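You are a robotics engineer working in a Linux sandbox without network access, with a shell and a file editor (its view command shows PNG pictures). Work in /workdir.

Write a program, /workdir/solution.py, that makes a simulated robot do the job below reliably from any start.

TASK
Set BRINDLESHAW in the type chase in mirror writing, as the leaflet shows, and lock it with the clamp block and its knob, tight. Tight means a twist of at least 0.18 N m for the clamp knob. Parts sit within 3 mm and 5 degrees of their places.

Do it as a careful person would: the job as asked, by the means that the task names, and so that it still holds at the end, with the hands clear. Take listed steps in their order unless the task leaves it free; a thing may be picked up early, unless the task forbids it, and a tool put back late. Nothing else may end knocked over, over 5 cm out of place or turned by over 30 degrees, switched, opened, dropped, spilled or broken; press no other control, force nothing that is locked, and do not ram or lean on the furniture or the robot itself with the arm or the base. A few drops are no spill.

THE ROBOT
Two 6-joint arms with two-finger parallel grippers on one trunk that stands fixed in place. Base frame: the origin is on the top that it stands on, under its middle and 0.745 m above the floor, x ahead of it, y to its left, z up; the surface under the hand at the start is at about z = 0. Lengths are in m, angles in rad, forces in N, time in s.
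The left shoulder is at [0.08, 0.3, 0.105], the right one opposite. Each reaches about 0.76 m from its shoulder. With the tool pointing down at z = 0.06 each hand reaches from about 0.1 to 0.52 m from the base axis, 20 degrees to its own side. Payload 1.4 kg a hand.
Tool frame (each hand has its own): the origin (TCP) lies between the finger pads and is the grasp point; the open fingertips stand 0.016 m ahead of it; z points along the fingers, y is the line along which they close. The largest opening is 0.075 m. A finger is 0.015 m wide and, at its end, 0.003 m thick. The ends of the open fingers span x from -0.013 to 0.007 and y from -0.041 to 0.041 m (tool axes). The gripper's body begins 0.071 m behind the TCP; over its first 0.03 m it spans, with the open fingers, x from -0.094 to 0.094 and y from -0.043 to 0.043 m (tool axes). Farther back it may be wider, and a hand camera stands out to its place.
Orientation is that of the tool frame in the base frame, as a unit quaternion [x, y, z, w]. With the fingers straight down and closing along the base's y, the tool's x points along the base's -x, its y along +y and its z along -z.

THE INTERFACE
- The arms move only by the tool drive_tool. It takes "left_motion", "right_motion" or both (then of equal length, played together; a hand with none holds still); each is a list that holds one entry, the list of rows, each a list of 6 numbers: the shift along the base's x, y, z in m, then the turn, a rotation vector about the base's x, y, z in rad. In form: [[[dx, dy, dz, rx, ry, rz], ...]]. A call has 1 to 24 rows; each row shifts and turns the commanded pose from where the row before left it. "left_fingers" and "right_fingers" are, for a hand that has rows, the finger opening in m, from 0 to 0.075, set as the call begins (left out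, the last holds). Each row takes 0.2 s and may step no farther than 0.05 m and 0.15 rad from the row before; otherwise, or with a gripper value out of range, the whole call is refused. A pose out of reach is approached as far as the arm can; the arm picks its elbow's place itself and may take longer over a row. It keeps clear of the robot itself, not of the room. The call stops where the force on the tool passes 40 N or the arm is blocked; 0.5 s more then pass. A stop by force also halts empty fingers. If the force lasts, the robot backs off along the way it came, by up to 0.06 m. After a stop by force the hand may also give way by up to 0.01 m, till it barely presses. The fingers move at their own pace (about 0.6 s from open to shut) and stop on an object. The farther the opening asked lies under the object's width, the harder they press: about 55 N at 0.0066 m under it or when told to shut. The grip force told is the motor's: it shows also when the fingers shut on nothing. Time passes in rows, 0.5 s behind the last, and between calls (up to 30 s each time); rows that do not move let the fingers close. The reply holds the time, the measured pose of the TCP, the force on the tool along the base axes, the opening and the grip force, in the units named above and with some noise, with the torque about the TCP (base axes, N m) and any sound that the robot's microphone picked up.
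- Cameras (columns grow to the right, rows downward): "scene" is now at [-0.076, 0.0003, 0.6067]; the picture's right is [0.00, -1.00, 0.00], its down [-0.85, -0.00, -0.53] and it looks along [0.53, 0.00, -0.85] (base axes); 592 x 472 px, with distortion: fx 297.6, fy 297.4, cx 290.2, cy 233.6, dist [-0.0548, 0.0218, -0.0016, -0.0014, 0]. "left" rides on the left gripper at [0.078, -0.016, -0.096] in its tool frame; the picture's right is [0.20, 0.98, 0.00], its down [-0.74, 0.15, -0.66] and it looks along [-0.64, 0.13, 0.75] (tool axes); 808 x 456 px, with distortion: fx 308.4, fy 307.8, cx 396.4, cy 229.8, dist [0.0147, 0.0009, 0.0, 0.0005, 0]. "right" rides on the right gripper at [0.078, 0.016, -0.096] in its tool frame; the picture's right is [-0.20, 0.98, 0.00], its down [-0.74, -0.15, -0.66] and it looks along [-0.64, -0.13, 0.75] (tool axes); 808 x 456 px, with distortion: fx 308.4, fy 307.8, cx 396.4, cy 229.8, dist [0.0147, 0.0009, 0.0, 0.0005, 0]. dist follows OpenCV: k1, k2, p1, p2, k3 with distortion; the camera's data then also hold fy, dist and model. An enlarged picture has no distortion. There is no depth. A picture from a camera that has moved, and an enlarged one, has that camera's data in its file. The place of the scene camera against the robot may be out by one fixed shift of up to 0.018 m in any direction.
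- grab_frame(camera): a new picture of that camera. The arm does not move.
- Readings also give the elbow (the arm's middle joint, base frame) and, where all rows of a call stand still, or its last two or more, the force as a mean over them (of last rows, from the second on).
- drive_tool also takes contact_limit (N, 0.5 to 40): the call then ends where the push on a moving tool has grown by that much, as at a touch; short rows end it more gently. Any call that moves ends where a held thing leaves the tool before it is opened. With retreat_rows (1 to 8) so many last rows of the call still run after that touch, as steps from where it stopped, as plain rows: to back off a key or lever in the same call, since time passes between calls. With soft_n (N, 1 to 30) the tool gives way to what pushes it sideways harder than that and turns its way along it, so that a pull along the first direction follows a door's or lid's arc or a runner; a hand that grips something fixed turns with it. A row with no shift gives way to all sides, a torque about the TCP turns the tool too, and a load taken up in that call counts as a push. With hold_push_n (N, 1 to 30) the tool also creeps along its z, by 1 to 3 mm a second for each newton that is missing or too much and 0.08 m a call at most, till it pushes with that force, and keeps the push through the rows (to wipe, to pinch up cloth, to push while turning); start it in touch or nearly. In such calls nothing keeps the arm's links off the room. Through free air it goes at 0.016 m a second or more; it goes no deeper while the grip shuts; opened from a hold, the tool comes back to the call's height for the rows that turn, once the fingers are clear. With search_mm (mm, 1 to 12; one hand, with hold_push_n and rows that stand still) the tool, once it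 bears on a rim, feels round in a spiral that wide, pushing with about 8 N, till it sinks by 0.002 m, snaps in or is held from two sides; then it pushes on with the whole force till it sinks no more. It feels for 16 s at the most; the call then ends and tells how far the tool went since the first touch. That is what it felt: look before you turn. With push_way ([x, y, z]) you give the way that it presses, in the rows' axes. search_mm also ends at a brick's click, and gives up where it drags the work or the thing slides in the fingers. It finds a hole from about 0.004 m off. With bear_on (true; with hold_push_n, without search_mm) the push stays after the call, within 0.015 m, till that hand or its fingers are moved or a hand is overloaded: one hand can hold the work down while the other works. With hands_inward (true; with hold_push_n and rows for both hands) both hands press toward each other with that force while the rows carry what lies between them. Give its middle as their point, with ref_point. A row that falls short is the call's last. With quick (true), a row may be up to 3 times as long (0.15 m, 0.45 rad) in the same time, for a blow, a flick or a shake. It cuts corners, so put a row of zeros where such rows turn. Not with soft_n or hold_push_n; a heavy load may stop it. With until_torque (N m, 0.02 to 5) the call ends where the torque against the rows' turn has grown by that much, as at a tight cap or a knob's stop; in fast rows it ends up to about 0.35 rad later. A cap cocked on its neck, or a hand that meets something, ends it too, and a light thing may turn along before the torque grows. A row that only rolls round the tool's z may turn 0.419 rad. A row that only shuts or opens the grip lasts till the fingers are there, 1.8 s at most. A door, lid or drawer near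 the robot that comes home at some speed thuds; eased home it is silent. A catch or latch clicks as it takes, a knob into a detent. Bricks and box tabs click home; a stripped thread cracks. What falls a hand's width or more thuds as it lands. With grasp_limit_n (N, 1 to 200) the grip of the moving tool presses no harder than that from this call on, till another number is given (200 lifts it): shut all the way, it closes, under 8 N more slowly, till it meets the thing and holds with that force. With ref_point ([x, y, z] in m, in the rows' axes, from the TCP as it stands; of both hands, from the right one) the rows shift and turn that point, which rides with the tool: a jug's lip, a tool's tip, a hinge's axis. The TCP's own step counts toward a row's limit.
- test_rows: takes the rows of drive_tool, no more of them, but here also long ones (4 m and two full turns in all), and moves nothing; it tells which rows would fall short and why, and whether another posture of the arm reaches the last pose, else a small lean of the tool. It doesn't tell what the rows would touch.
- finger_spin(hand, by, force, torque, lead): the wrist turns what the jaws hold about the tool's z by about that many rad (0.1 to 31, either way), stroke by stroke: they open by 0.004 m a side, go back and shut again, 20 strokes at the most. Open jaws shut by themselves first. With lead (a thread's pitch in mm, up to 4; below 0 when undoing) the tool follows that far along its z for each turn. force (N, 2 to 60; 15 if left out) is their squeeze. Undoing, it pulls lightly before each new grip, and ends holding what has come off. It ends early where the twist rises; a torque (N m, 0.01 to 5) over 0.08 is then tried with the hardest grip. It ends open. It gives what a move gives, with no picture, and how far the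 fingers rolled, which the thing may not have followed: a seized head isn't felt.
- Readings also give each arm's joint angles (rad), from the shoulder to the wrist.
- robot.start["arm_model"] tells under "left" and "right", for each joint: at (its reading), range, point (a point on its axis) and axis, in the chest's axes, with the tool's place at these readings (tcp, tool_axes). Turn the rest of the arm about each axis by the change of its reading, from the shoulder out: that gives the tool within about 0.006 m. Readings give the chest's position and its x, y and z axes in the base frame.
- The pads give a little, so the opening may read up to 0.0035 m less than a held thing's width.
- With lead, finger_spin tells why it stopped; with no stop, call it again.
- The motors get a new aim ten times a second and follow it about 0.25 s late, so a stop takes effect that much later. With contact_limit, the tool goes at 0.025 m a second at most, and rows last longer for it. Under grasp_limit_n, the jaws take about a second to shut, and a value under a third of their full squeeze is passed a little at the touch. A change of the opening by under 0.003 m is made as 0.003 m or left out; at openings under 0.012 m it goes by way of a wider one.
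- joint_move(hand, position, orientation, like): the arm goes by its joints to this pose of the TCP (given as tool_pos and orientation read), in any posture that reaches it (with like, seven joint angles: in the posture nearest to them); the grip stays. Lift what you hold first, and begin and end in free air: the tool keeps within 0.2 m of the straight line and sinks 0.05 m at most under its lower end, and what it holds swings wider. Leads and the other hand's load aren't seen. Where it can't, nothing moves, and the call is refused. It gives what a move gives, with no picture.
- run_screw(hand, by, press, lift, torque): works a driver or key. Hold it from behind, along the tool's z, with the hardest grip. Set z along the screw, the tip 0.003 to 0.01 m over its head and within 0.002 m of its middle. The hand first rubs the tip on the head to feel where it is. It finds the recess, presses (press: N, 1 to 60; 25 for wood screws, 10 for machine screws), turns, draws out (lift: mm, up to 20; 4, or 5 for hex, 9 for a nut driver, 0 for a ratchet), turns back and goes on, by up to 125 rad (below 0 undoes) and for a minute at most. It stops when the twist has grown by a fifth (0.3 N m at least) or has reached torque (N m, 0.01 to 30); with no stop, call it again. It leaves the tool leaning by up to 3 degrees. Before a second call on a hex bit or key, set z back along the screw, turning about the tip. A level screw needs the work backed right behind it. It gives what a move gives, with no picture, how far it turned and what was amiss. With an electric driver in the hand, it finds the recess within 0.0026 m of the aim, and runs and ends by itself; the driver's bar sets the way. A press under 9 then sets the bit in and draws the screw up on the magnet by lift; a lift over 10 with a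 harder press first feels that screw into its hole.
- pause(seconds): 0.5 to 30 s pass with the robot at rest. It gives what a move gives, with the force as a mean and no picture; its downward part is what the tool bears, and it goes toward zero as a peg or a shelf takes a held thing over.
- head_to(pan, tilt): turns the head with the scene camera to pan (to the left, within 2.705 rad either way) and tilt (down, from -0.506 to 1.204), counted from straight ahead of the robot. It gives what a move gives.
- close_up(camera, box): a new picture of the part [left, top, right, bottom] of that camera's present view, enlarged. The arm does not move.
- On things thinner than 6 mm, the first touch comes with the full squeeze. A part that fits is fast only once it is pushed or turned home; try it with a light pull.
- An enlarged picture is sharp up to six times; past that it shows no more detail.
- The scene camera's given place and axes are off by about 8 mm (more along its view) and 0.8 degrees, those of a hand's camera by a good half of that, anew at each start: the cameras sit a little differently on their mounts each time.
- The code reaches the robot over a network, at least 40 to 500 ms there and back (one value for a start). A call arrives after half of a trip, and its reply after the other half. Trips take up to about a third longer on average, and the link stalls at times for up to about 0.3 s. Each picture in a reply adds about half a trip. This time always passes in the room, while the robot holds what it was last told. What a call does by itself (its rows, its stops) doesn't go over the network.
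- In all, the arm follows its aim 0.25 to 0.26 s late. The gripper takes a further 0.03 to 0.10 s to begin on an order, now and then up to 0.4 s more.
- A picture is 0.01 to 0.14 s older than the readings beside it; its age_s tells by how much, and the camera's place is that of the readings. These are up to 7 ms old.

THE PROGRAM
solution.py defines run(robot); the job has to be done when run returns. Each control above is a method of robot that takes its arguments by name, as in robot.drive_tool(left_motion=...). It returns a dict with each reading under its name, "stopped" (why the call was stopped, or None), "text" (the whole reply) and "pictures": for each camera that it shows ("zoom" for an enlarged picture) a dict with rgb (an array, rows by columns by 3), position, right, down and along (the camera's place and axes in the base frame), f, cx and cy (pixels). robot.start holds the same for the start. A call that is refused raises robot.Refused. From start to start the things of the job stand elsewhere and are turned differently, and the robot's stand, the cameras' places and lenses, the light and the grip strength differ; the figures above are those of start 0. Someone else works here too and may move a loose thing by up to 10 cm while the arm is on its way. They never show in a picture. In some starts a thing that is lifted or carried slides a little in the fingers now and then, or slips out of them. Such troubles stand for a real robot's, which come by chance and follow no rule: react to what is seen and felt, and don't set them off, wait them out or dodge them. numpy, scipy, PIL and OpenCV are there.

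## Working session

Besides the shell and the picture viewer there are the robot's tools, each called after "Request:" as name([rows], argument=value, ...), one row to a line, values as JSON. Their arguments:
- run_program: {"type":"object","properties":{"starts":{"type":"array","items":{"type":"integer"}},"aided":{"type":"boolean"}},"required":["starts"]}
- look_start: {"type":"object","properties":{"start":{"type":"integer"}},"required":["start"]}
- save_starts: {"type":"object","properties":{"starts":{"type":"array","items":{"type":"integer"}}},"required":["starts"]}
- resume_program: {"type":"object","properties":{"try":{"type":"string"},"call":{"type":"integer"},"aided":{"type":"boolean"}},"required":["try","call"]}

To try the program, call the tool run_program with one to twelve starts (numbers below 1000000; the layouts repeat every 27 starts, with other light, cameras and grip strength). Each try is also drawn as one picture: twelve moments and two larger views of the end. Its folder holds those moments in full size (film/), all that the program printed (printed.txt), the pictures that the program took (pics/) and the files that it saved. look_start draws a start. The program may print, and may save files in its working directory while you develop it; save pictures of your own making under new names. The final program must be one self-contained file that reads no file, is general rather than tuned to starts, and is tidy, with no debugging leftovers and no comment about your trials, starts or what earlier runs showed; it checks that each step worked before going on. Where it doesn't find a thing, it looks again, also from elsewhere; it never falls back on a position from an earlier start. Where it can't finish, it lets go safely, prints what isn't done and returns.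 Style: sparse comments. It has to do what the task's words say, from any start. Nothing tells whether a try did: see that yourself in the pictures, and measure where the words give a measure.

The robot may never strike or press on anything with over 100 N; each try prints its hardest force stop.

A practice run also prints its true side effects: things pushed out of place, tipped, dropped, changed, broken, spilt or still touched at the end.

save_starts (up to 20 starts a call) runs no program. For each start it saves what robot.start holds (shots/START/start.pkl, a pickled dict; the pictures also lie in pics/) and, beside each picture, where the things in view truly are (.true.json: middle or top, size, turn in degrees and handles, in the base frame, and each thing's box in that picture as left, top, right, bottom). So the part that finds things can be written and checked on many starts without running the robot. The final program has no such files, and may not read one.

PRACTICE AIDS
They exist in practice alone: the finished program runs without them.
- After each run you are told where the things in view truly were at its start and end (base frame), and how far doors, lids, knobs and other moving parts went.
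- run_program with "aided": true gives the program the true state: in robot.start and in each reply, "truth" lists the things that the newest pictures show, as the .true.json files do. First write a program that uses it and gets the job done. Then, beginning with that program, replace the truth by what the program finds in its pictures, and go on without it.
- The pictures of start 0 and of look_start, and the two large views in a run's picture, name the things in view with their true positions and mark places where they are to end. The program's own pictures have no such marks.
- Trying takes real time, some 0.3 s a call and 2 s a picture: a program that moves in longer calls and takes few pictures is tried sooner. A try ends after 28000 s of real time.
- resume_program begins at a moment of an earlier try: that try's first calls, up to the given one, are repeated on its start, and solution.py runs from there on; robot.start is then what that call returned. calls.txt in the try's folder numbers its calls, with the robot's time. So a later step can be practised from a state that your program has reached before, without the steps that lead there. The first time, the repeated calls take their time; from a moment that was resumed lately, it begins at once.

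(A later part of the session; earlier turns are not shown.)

View /workdir/v/a.png

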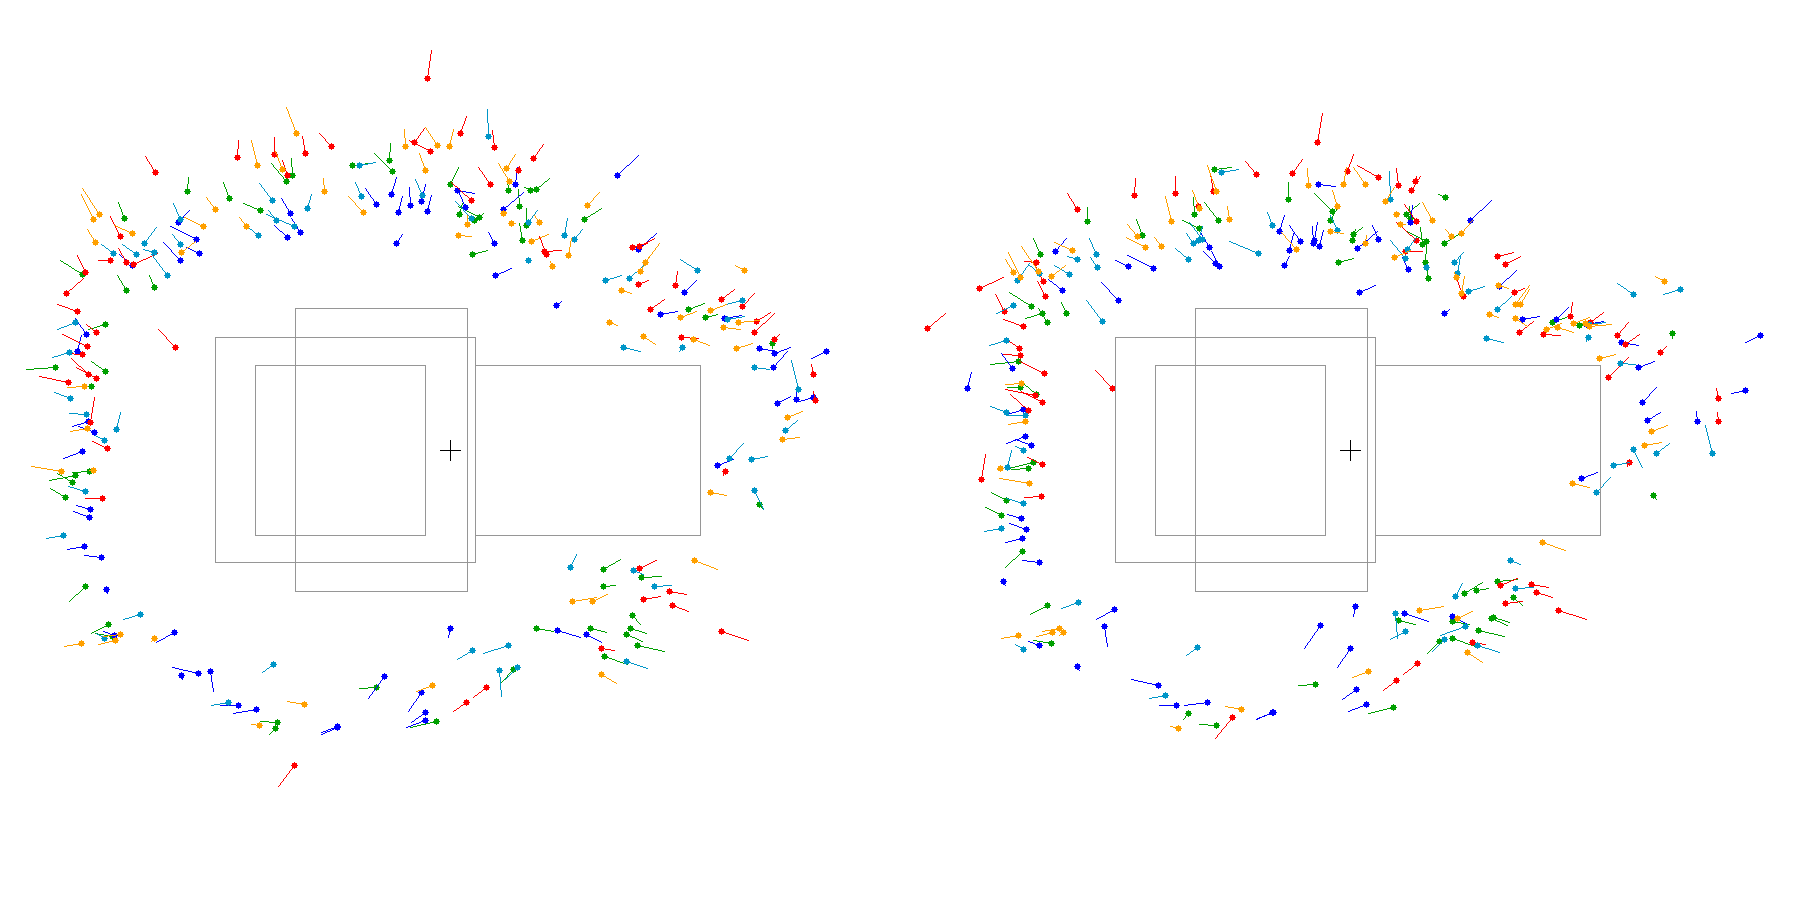

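```bash
cd /workdir && cat src/solids.py && cat src/plan.py
```

```text
# Solids are boxes (frame, low corner, high corner).
CARD_WIDTH, CARD_SLANT, CARD_FOOT, CARD_HEIGHT = 0.42, 0.297, 0.0965, 0.265
CARD_FACE = pose((0, -CARD_FOOT, 0), (-math.acos(CARD_HEIGHT / CARD_SLANT), 0, 0))
MAST = [(np.eye(4), (-0.05, -0.05, 0), (0.05, 0.05, 0.045)),
        (pose(r=(0, -0.33, 0)), (-0.025, -0.022, 0), (0.04, 0.022, 0.5))]
FEET = [(pose((0.06, y, 0)), (-0.041, -0.103, 0), (0.041, 0.103, 0.062)) for y in (0.3, -0.3)]
LINKS = ((0, (-0.045, -0.04, -0.105), (0.055, 0.04, 0.04)),
         (1, (-0.036, -0.04, 0), (0.036, 0.04, 0.17)),
         (1, (-0.04, -0.052, 0.17), (0.04, 0.052, 0.30)),
         (2, (-0.09, -0.045, -0.03), (0.0, 0.045, 0.10)),
         (2, (-0.092, -0.038, 0.10), (-0.028, 0.038, 0.275)),
         (3, (-0.035, -0.04, 0), (0.065, 0.04, 0.10)),
         (6, (-0.078, -0.034, -0.15), (-0.01, 0.034, -0.08)),
         (6, (-0.094, -0.045, -0.101), (0.01, 0.045, -0.06)),
         (6, (0.01, -0.034, -0.122), (0.1, 0.034, -0.078)))


def card_solids(t):
    return [(t @ CARD_FACE, (-CARD_WIDTH / 2, 0, 0), (CARD_WIDTH / 2, 0.05, CARD_SLANT)),
            (t, (-CARD_WIDTH / 2, 0, 0), (CARD_WIDTH / 2, CARD_FOOT, 0.19))]


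def arm_solids(hand, q, opening):
    frames = chain(hand, q)
    side = opening / 2
    return [(frames[k], low, high) for k, low, high in LINKS] + [
        (frames[6], (-0.062, -side - 0.034, -0.08), (0.007, side + 0.034, -0.035)),
        (frames[6], (-0.04, -side - 0.016, -0.035), (0.007, side + 0.016, -0.008)),
        (frames[6], (-0.018, -side - 0.007, -0.008), (0.007, side + 0.007, 0.016))]


def grown(solids, by):
    return [(frame, np.subtract(low, by), np.add(high, by)) for frame, low, high in solids]


def solids_of(name, t):
    if name == "card":
        return card_solids(t)
    if name == "chase":
        walls = [(t @ pose(r=(0, 0, a)), low, (CHASE_END, WALL_OUT, WALL_TOP)) for a in (0, math.pi)
                 for low in ((-CHASE_END, WALL_IN, 0), (CHANNEL_END, -WALL_OUT, 0))]
        return [(t, (-CHASE_END, -CHASE_SIDE, 0), (CHASE_END, CHASE_SIDE, FLOOR)), *walls,
                (t, (STUD_X - STUD_R, -STUD_R, 0), (STUD_X + STUD_R, STUD_R, STUD_TOP))]
    x, y, z = size_of(name)
    if name in WIDTH:
        return [(t, (-x / 2, -y / 2, 0), (x / 2, y / 2, SHOULDER)),
                (t, (1.5 * MM - x / 2, 2.2 * MM - y / 2, SHOULDER), (x / 2 - 1.5 * MM, y / 2 - 2.2 * MM, z))]
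    return [(t, (-x / 2, -y / 2, 0), (x / 2, y / 2, z))]


@lru_cache(None)
def skin(low, high):
    sides = [np.linspace(a, b, int((b - a) / 0.035) + 2) for a, b in zip(low, high)]
    p = np.stack(np.meshgrid(*sides), -1).reshape(-1, 3)
    return p[((p == low) | (p == high)).any(1)]


def points_of(solids):
    return np.vstack([apply(frame, skin(tuple(low), tuple(high))) for frame, low, high in solids])


def distance(points, solids):
    """The least distance from the points to the solids; below zero inside one."""
    least = 1.0
    for frame, low, high in solids:
        p = (points - frame[:3, 3]) @ frame[:3, :3]
        out = np.maximum(low - p, p - high)
        least = min(least, (np.linalg.norm(np.maximum(out, 0), axis=1) + np.minimum(out.max(1), 0)).min())
    return least


GRIP_LOW = 11.9 * MM
CARRY = 0.054
FINGER_SIDE = np.vstack([np.linspace(a, b, 25) for a, b in (((7, 0, -8), (7, 0, 16)), ((7, 0, 16), (-5.3, 0, 16)),
                                                             ((-5.3, 0, 16), (-25, 0, -8)))]) * MM
# Turn about the part's z, lean about the closing line, and how little that way of holding is liked.
SETTING_GRIPS = ((0, 0, 0), (0, -0.18, 0.1), (0, 0.2, 0.3), (0, -0.35, 0.3), (0, 0.4, 1.5),
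                 (math.pi, -0.35, 0.6), (math.pi, -0.2, 1.2))
BLOCK_GRIPS = (*SETTING_GRIPS, (math.pi, 0, 1.2), (math.pi, 0.2, 1.3), (math.pi, 0.4, 1.5))
KNOB_LEANS = (0, -0.3, 0.3)
# The hand leans this far to take a fallen part, and as far the other way to put it down; its weight does the rest.
RIGHTING, STEEPEST = 0.63, 0.7
MOVING_GRIPS = tuple((turn, lean, cost) for turn in np.arange(4) * math.pi / 2
                     for lean, cost in ((0, 0.3), (-0.35, 0.65), (0.3, 0.6), (-0.58, 1.5), (-0.66, 1.7)))


def finger_reach(t, top):
    """The fingers' lowest point in a part's frame, and from where to where along x they reach below top."""
    p = apply(t, FINGER_SIDE)
    low = p[p[:, 2] < max(top, p[:, 2].min() + MM)]
    return p[:, 2].min(), low[:, 0].min(), low[:, 0].max()


@lru_cache(None)
def grasp(name, turn, lean, setting, depth=0.0):
    """The tool in a part's frame. For setting, the fingers keep clear of the part's neighbour in the row."""
    t = pose(r=rot((0, 0, turn * setting)) @ rot((math.pi, 0, 0)) @ rot((0, lean, 0)))
    t[2, 3] = (GRIP_LOW if setting else size_of(name)[2] - depth) - finger_reach(t, 0)[0]
    _, back, front = finger_reach(t, min(size_of(name)[2], SHOULDER))
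    if name != "knob" or lean:
        t[0, 3] = -(back + front) / 2
    if setting:
        t[0, 3] = min(t[0, 3], size_of(name)[0] / 2 - front - 1.3 * MM)
    return t if setting else pose(r=(0, 0, turn)) @ t


def knob_grasp(turn, lean):
    return grasp("knob", turn, lean, False, KNOB_H - KNOB_NECK)


def righting_grasp(name, turn):
    t = pose(r=rot((0, 0, turn)) @ rot((math.pi, 0, 0)) @ rot((0, -RIGHTING * math.cos(turn), 0)))
    t[2, 3] = max(size_of(name)[2] / 2 - 6 * MM, 2.5 * MM) - finger_reach(t, 0)[0]
    t[0, 3] = -apply(t, (0, 0, TIP))[0] - 2 * MM
    return t


def put_down(name, g):
    """The name of a part held by the grip g once it is put down, and the tool in the frame that it comes to rest in."""
    size, square = size_of(name), abs(g[2, 1]) < 0.3
    if square and fallen(name) and g[0, 2] < -0.45:
        tip, lie = max(math.asin(g[0, 2]) - RIGHTING, -math.pi / 2), int(name[-1])
        g = pose((size[2] / 2, 0, 0), (0, tip, 0)) @ pose((size[0] / 2, 0, 0)) @ g
        return (part_of(name) + "1", g) if lie == 4 else (part_of(name), pose(r=(0, 0, -lie * math.pi / 2)) @ g)
    if square and g[2, 2] < -math.cos(STEEPEST):
        return name, g
    upright = rot(np.cross((0, 0, 1), g[:3, 2]) / np.sinc(math.acos(-g[2, 2]) / math.pi))
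    return name, pose((0, 0, np.abs(upright[2]) @ size / 2), upright) @ lift(-size[2] / 2) @ g


def grips(name, setting):
    if name == "knob":
        return [(knob_grasp(turn, lean), abs(lean)) for turn in np.arange(24) * math.pi / 12
                for lean in (*KNOB_LEANS, -0.55, 0.55)]
    if setting:
        return [(grasp(name, turn, lean, True), cost)
                for turn, lean, cost in (BLOCK_GRIPS if name == "block" else SETTING_GRIPS)]
    depths = [(20 * MM if name == "knob1" else 13 * MM, 0)]
    if fallen(name) and part_of(name) in WIDTH:
        # A fallen letter is taken by its top, above the rim of a tray.
        depths = [(5.5 * MM, 0), (4 * MM, 0.4)]
    found = [(g, cost + more) for turn, lean, cost in MOVING_GRIPS for depth, more in depths
             if width_in(name, g := grasp(name, turn, lean, False, depth)) < 0.04]
    ends = (-0.022, 0.022) if size_of(name)[0] > 0.05 else ()
    return found + [(pose((x, 0, 0)) @ g, cost + 0.5) for g, cost in found for x in ends]


def edge_grips(name, t):
    """Grips from above for a letter or the block that has come to rest on an edge."""
    heading = round(math.atan2(t[2, 1], t[2, 0]) / (math.pi / 2)) * math.pi / 2
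    middle = pose(size_of(name) * (0, 0, 0.5), rot((0, 0, heading)) @ rot((0, 0.72, 0)))
    found = [(middle @ pose(r=rot((0, 0, turn)) @ rot((math.pi, 0, 0)) @ rot((0, lean, 0))) @ lift(depth - TIP),
              cost + more) for turn, lean, cost in MOVING_GRIPS
             for depth, more in ((3 * MM, 0.3), (-8 * MM, 1.5 + 10 * abs(math.sin(turn))))]
    return [(g, cost) for g, cost in found if width_in(name, g) < 0.04]


def rolled(angle):
    return lift(TIP) @ pose(r=(angle, 0, 0)) @ lift(-TIP)


def swayed(choices):
    """The same grips with the hand tilted sideways about its fingertips, as it has to be near the foot of an arm."""
    return [(g @ rolled(angle), cost + 1) for g, cost in choices for angle in (-0.36, -0.2, 0.2, 0.36)]


def width_in(name, g):
    return 2 * KNOB_R if name == "knob" else np.abs(g[:3, 1]) @ (size_of(name) - (0, 0, 2 * MM))


def cheapest(ways):
    return sorted(ways, key=lambda way: way[0])


def carried(t):
    return lift(max(CARRY - t[2, 3], 0.035)) @ t


def perch(hand, heading, radius=0.2, z=0.155):
    a = SIDE[hand] * heading
    return pose((0.06 + radius * math.cos(a), 0.3 * SIDE[hand] + radius * math.sin(a), z),
                rot((0, 0, a)) @ rot((0, math.pi, 0)))


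class Planner(Sight):
    """Chooses grips, places and ways that the arms can take without touching anything."""

    def fixtures(self):
        return MAST + (card_solids(self.world["card"]) if "card" in self.world else [])

    def clearance(self, arm, q, opening, solids):
        """The room around an arm. The robot itself keeps the hand off its body, going by the joints' readings."""
        read = arm.solids(q - arm.error, opening)
        return min(distance(points_of(arm.solids(q, opening)[1:]), solids),
                   distance(points_of(read[6:]), read[:3] + FEET) + 0.015)

    def rest(self, arm):
        """Joints at which an arm is out of the other's way."""
        choices = [arm.joints(perch(arm.name, heading)) for heading in (0.9, 1.3, 0.5, 0.1)]
        return next((q for q in choices if self.clearance(arm, q, 0.04, self.fixtures()) > 0.03), choices[-1])

    def strain(self, arm, t):
        """How near a tool pose takes an arm to its limits: 0 with room to spare, None beyond them."""
        q = arm.joints(t)
        room = min((q - Q_LOW).min(), (Q_HIGH - q).min(), (q[2] - 0.45) / 2)
        return None if room < 0.06 else max(0.25 - room, 0) * 4 + max(0.8 - q[2], 0) * 5

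    def brushes(self, arm, t, tool, opening):
        """Whether a hand that leans far over to the part at t would touch the top, a tray or another thing."""
        things = [s for name, there in self.all_things().items() if apart(t, there) > 0.008
                  for s in solids_of(name, there)]
        points = np.vstack([points_of(things), *[(*xy, 0.012) for xy in self.clutter]])
        return (tool[2, 2] > -math.cos(STEEPEST)
                or distance(points, arm.solids(arm.joints(tool), opening)[5:]) < 0.007)

    def effort(self, arm, t, g, solids, opening):
        """The cost of holding a part at t by the grip g and of lifting it from there, or None if it cannot be done."""
        tools = [t @ g, carried(t) @ g]
        strains = [self.strain(arm, tool) for tool in tools]
        if None in strains or tools[0][2, 2] > -math.cos(0.5) and self.brushes(arm, t, tools[0], opening):
            return None
        room = min(self.clearance(arm, arm.joints(tool), opening, solids) for tool in tools)
        return None if room < 0.008 else max(strains) + 25 * max(0.045 - room, 0) + 100 * max(0.02 - room, 0)

    def surroundings(self, arm):
        return self.fixtures() + arm.other.solids(self.rest(arm.other), 0.04)

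    def can_reach(self, arm, t, room):
        return (self.strain(arm, t) is not None
                and self.clearance(arm, arm.joints(t), 0.075, self.surroundings(arm)) > room)

    def neighbours(self, name):
        return [s for other, t in self.all_things().items() if other != name for s in solids_of(other, t)]

    def crowding(self, arm, name, t, g):
        """A cost for open fingers that would come down askew, or on or near other things."""
        tool, width = t @ g, width_in(name, g)
        tips = [apply(tool, FINGER_SIDE + (0, s * (width / 2 + y), 0)) for s in (1, -1) for y in (0.003, 0.01, 0.017)]
        roots = points_of(arm.solids(arm.joints(tool), width + 0.016)[-3:-1])
        room = min(distance(np.vstack([*tips, roots]), self.neighbours(name)), np.min(tips, (0, 1))[2])
        return 1000 * max(0.0015 - room, 0) + 4 * abs(tool[2, 1])

    def ways_to_hold(self, name, t, setting):
        """(cost, arm, grip) for all that can take a part at t, the cheapest first."""
        found, choices = [], grips(name, setting)
        if not setting and part_of(name) != "knob":
            choices += edge_grips(name, t) if t[2, 2] < 0.9 else swayed(choices)
        for arm in self.arms:
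            solids = self.surroundings(arm)
            for g, cost in choices:
                effort = self.effort(arm, t, g, solids, width_in(name, g) + 0.016)
                if effort is not None:
                    found.append((cost + effort, arm, g))
        return cheapest(found)

    def arc(self, arm, at, g):
        """(cost, first, last): the headings between which an arm can best turn the knob at a place, clockwise."""
        solids, step, best = self.surroundings(arm), math.pi / 18, None
        efforts = [self.effort(arm, pose(at, (0, 0, -k * step)), g, solids, 0.045) for k in range(36)]
        for k in range(36):
            span = list(takewhile(lambda effort: effort is not None, (efforts[(k + j) % 36] for j in range(14))))
            for n in range(4, len(span) + 1):
                way = max(span[:n]) + 2.5 / (n - 1), -k * step, -(k + n - 1) * step
                best = min(best or way, way)
        return best

    def spots(self, name, near):
        """Free places on the top, the nearest to a point first."""
        things = [*self.world.things().values(), *(foot[0] for foot in FEET)]
        hull = cv2.convexHull(np.float32([t[:2, 3] for t in things] + self.clutter))
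        solids = self.neighbours(name) + MAST + grown(FEET, 0.015)
        grid = np.stack(np.meshgrid(np.arange(-0.1, 0.5, 0.02), np.arange(-0.6, 0.61, 0.02)), -1).reshape(-1, 2)
        room = 0.03 + size_of(name)[0] / 2
        for xy in grid[np.argsort(np.linalg.norm(grid - near, axis=1))]:
            if (cv2.pointPolygonTest(hull, tuple(map(float, xy)), True) > 0.01
                    and distance(np.array([(*xy, 0.01)]), solids) > room
                    and all(np.linalg.norm(xy - at) > room for at in self.clutter)):
                yield xy

    def relay(self, name, arm, g, onward, near):
        """(cost, pose) of a place where an arm can put a part down for one of the onward ways to take it up."""
        solids = {a: self.surroundings(a) for a in self.arms}
        opening, best = max(width_in(name, g) + 0.016, 0.04), None
        for count, xy in enumerate(self.spots(name, near)):
            for yaw in np.arange(12) * math.pi / 6:
                t = pose((*xy, 0), (0, 0, yaw))
                if self.strain(arm, t @ g) is None:
                    continue
                for cost, taker, h in onward:
                    if self.strain(taker, t @ h) is None or best and cost > best[0]:
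                        continue
                    efforts = [self.effort(a, t, grip, solids[a], opening) for a, grip in ((arm, g), (taker, h))]
                    if None not in efforts:
                        total = cost + sum(efforts) + self.crowding(taker, name, t, h) + np.linalg.norm(xy - near)
                        best = min(best or (total, t), (total, t), key=lambda b: b[0])
            if best and best[0] < onward[0][0] + 0.25 + 0.005 * count:
                break
        return best

    def path(self, arm, a, b):
        """Joint steps from a to b on which the tool does not sag."""
        ends = [forward(arm.name, q + arm.error) for q in (a, b)]
        steps = []
        for s in np.linspace(0, 1, int(np.abs(b - a).max() / 0.07) + 2)[1:]:
            q = a + s * (b - a)
            t = forward(arm.name, q + arm.error)
            level = inverse(arm.name, lift(max(ends[0][2, 3] + s * (ends[1] - ends[0])[2, 3] - t[2, 3], 0)) @ t)
            if np.abs(level - arm.error - q).max() < 0.5:
                q = np.clip(level - arm.error, np.minimum(Q_LOW + 0.02, q), np.maximum(Q_HIGH - 0.02, q))
            steps.append(q)
        return steps

    def route(self, arm, goal, opening):
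        """Joint steps to the goal: straight if that is free, otherwise by two trees that grow from both ends."""
        solids = self.fixtures() + arm.other.solids()
        need = min(0.025, *(self.clearance(arm, q, opening, solids) - 0.002 for q in (arm.q, goal)))

        def free_steps(a, b):
            return list(takewhile(lambda q: self.clearance(arm, q, opening, solids) > need, self.path(arm, a, b)))

        def joined(a, b):
            return len(free_steps(a, b)) == len(self.path(arm, a, b))
        rng, ways = np.random.default_rng(0), [[[arm.q]], [[goal]]]
        stops = [arm.q, goal] if joined(arm.q, goal) else None
        for k in range(300):
            if stops:
                break
            q = inverse(arm.name, perch(arm.name, 0, rng.uniform(0.12, 0.33), rng.uniform(0.075, 0.16)))
            q[0] = rng.uniform(min(arm.q[0], goal[0]) - 0.6, max(arm.q[0], goal[0]) + 0.6)
            q[5] = rng.uniform(-1.9, 1.9)
            if (q < Q_LOW + 0.06).any() or (q > Q_HIGH - 0.06).any():
                continue
            ends = []
            for tree in ways[::1 - 2 * (k % 2)]:
                way = min(tree, key=lambda way: np.linalg.norm((way[-1] - q) * (1, 1, 1, 1, 1, 0.4)))
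                steps = free_steps(way[-1], q)
                if not steps:
                    break
                tree.append(way + steps[-1:])
                ends.append(tree[-1])
                if len(ends) == 2 and np.abs(steps[-1] - q).max() < 1e-3:
                    first, second = ends[::1 - 2 * (k % 2)]
                    stops = first + second[-2::-1]
                q = steps[-1]
        if not stops:
            raise Trouble(f"no free way for the {arm.name} arm")
        steps, k = [], 0
        while k < len(stops) - 1:
            j = next(j for j in range(len(stops) - 1, k, -1) if j == k + 1 or joined(stops[k], stops[j]))
            steps, k = steps + self.path(arm, stops[k], stops[j]), j
        note("route", arm.name, len(stops) - 2, len(steps), round(need, 3))
        return steps
```

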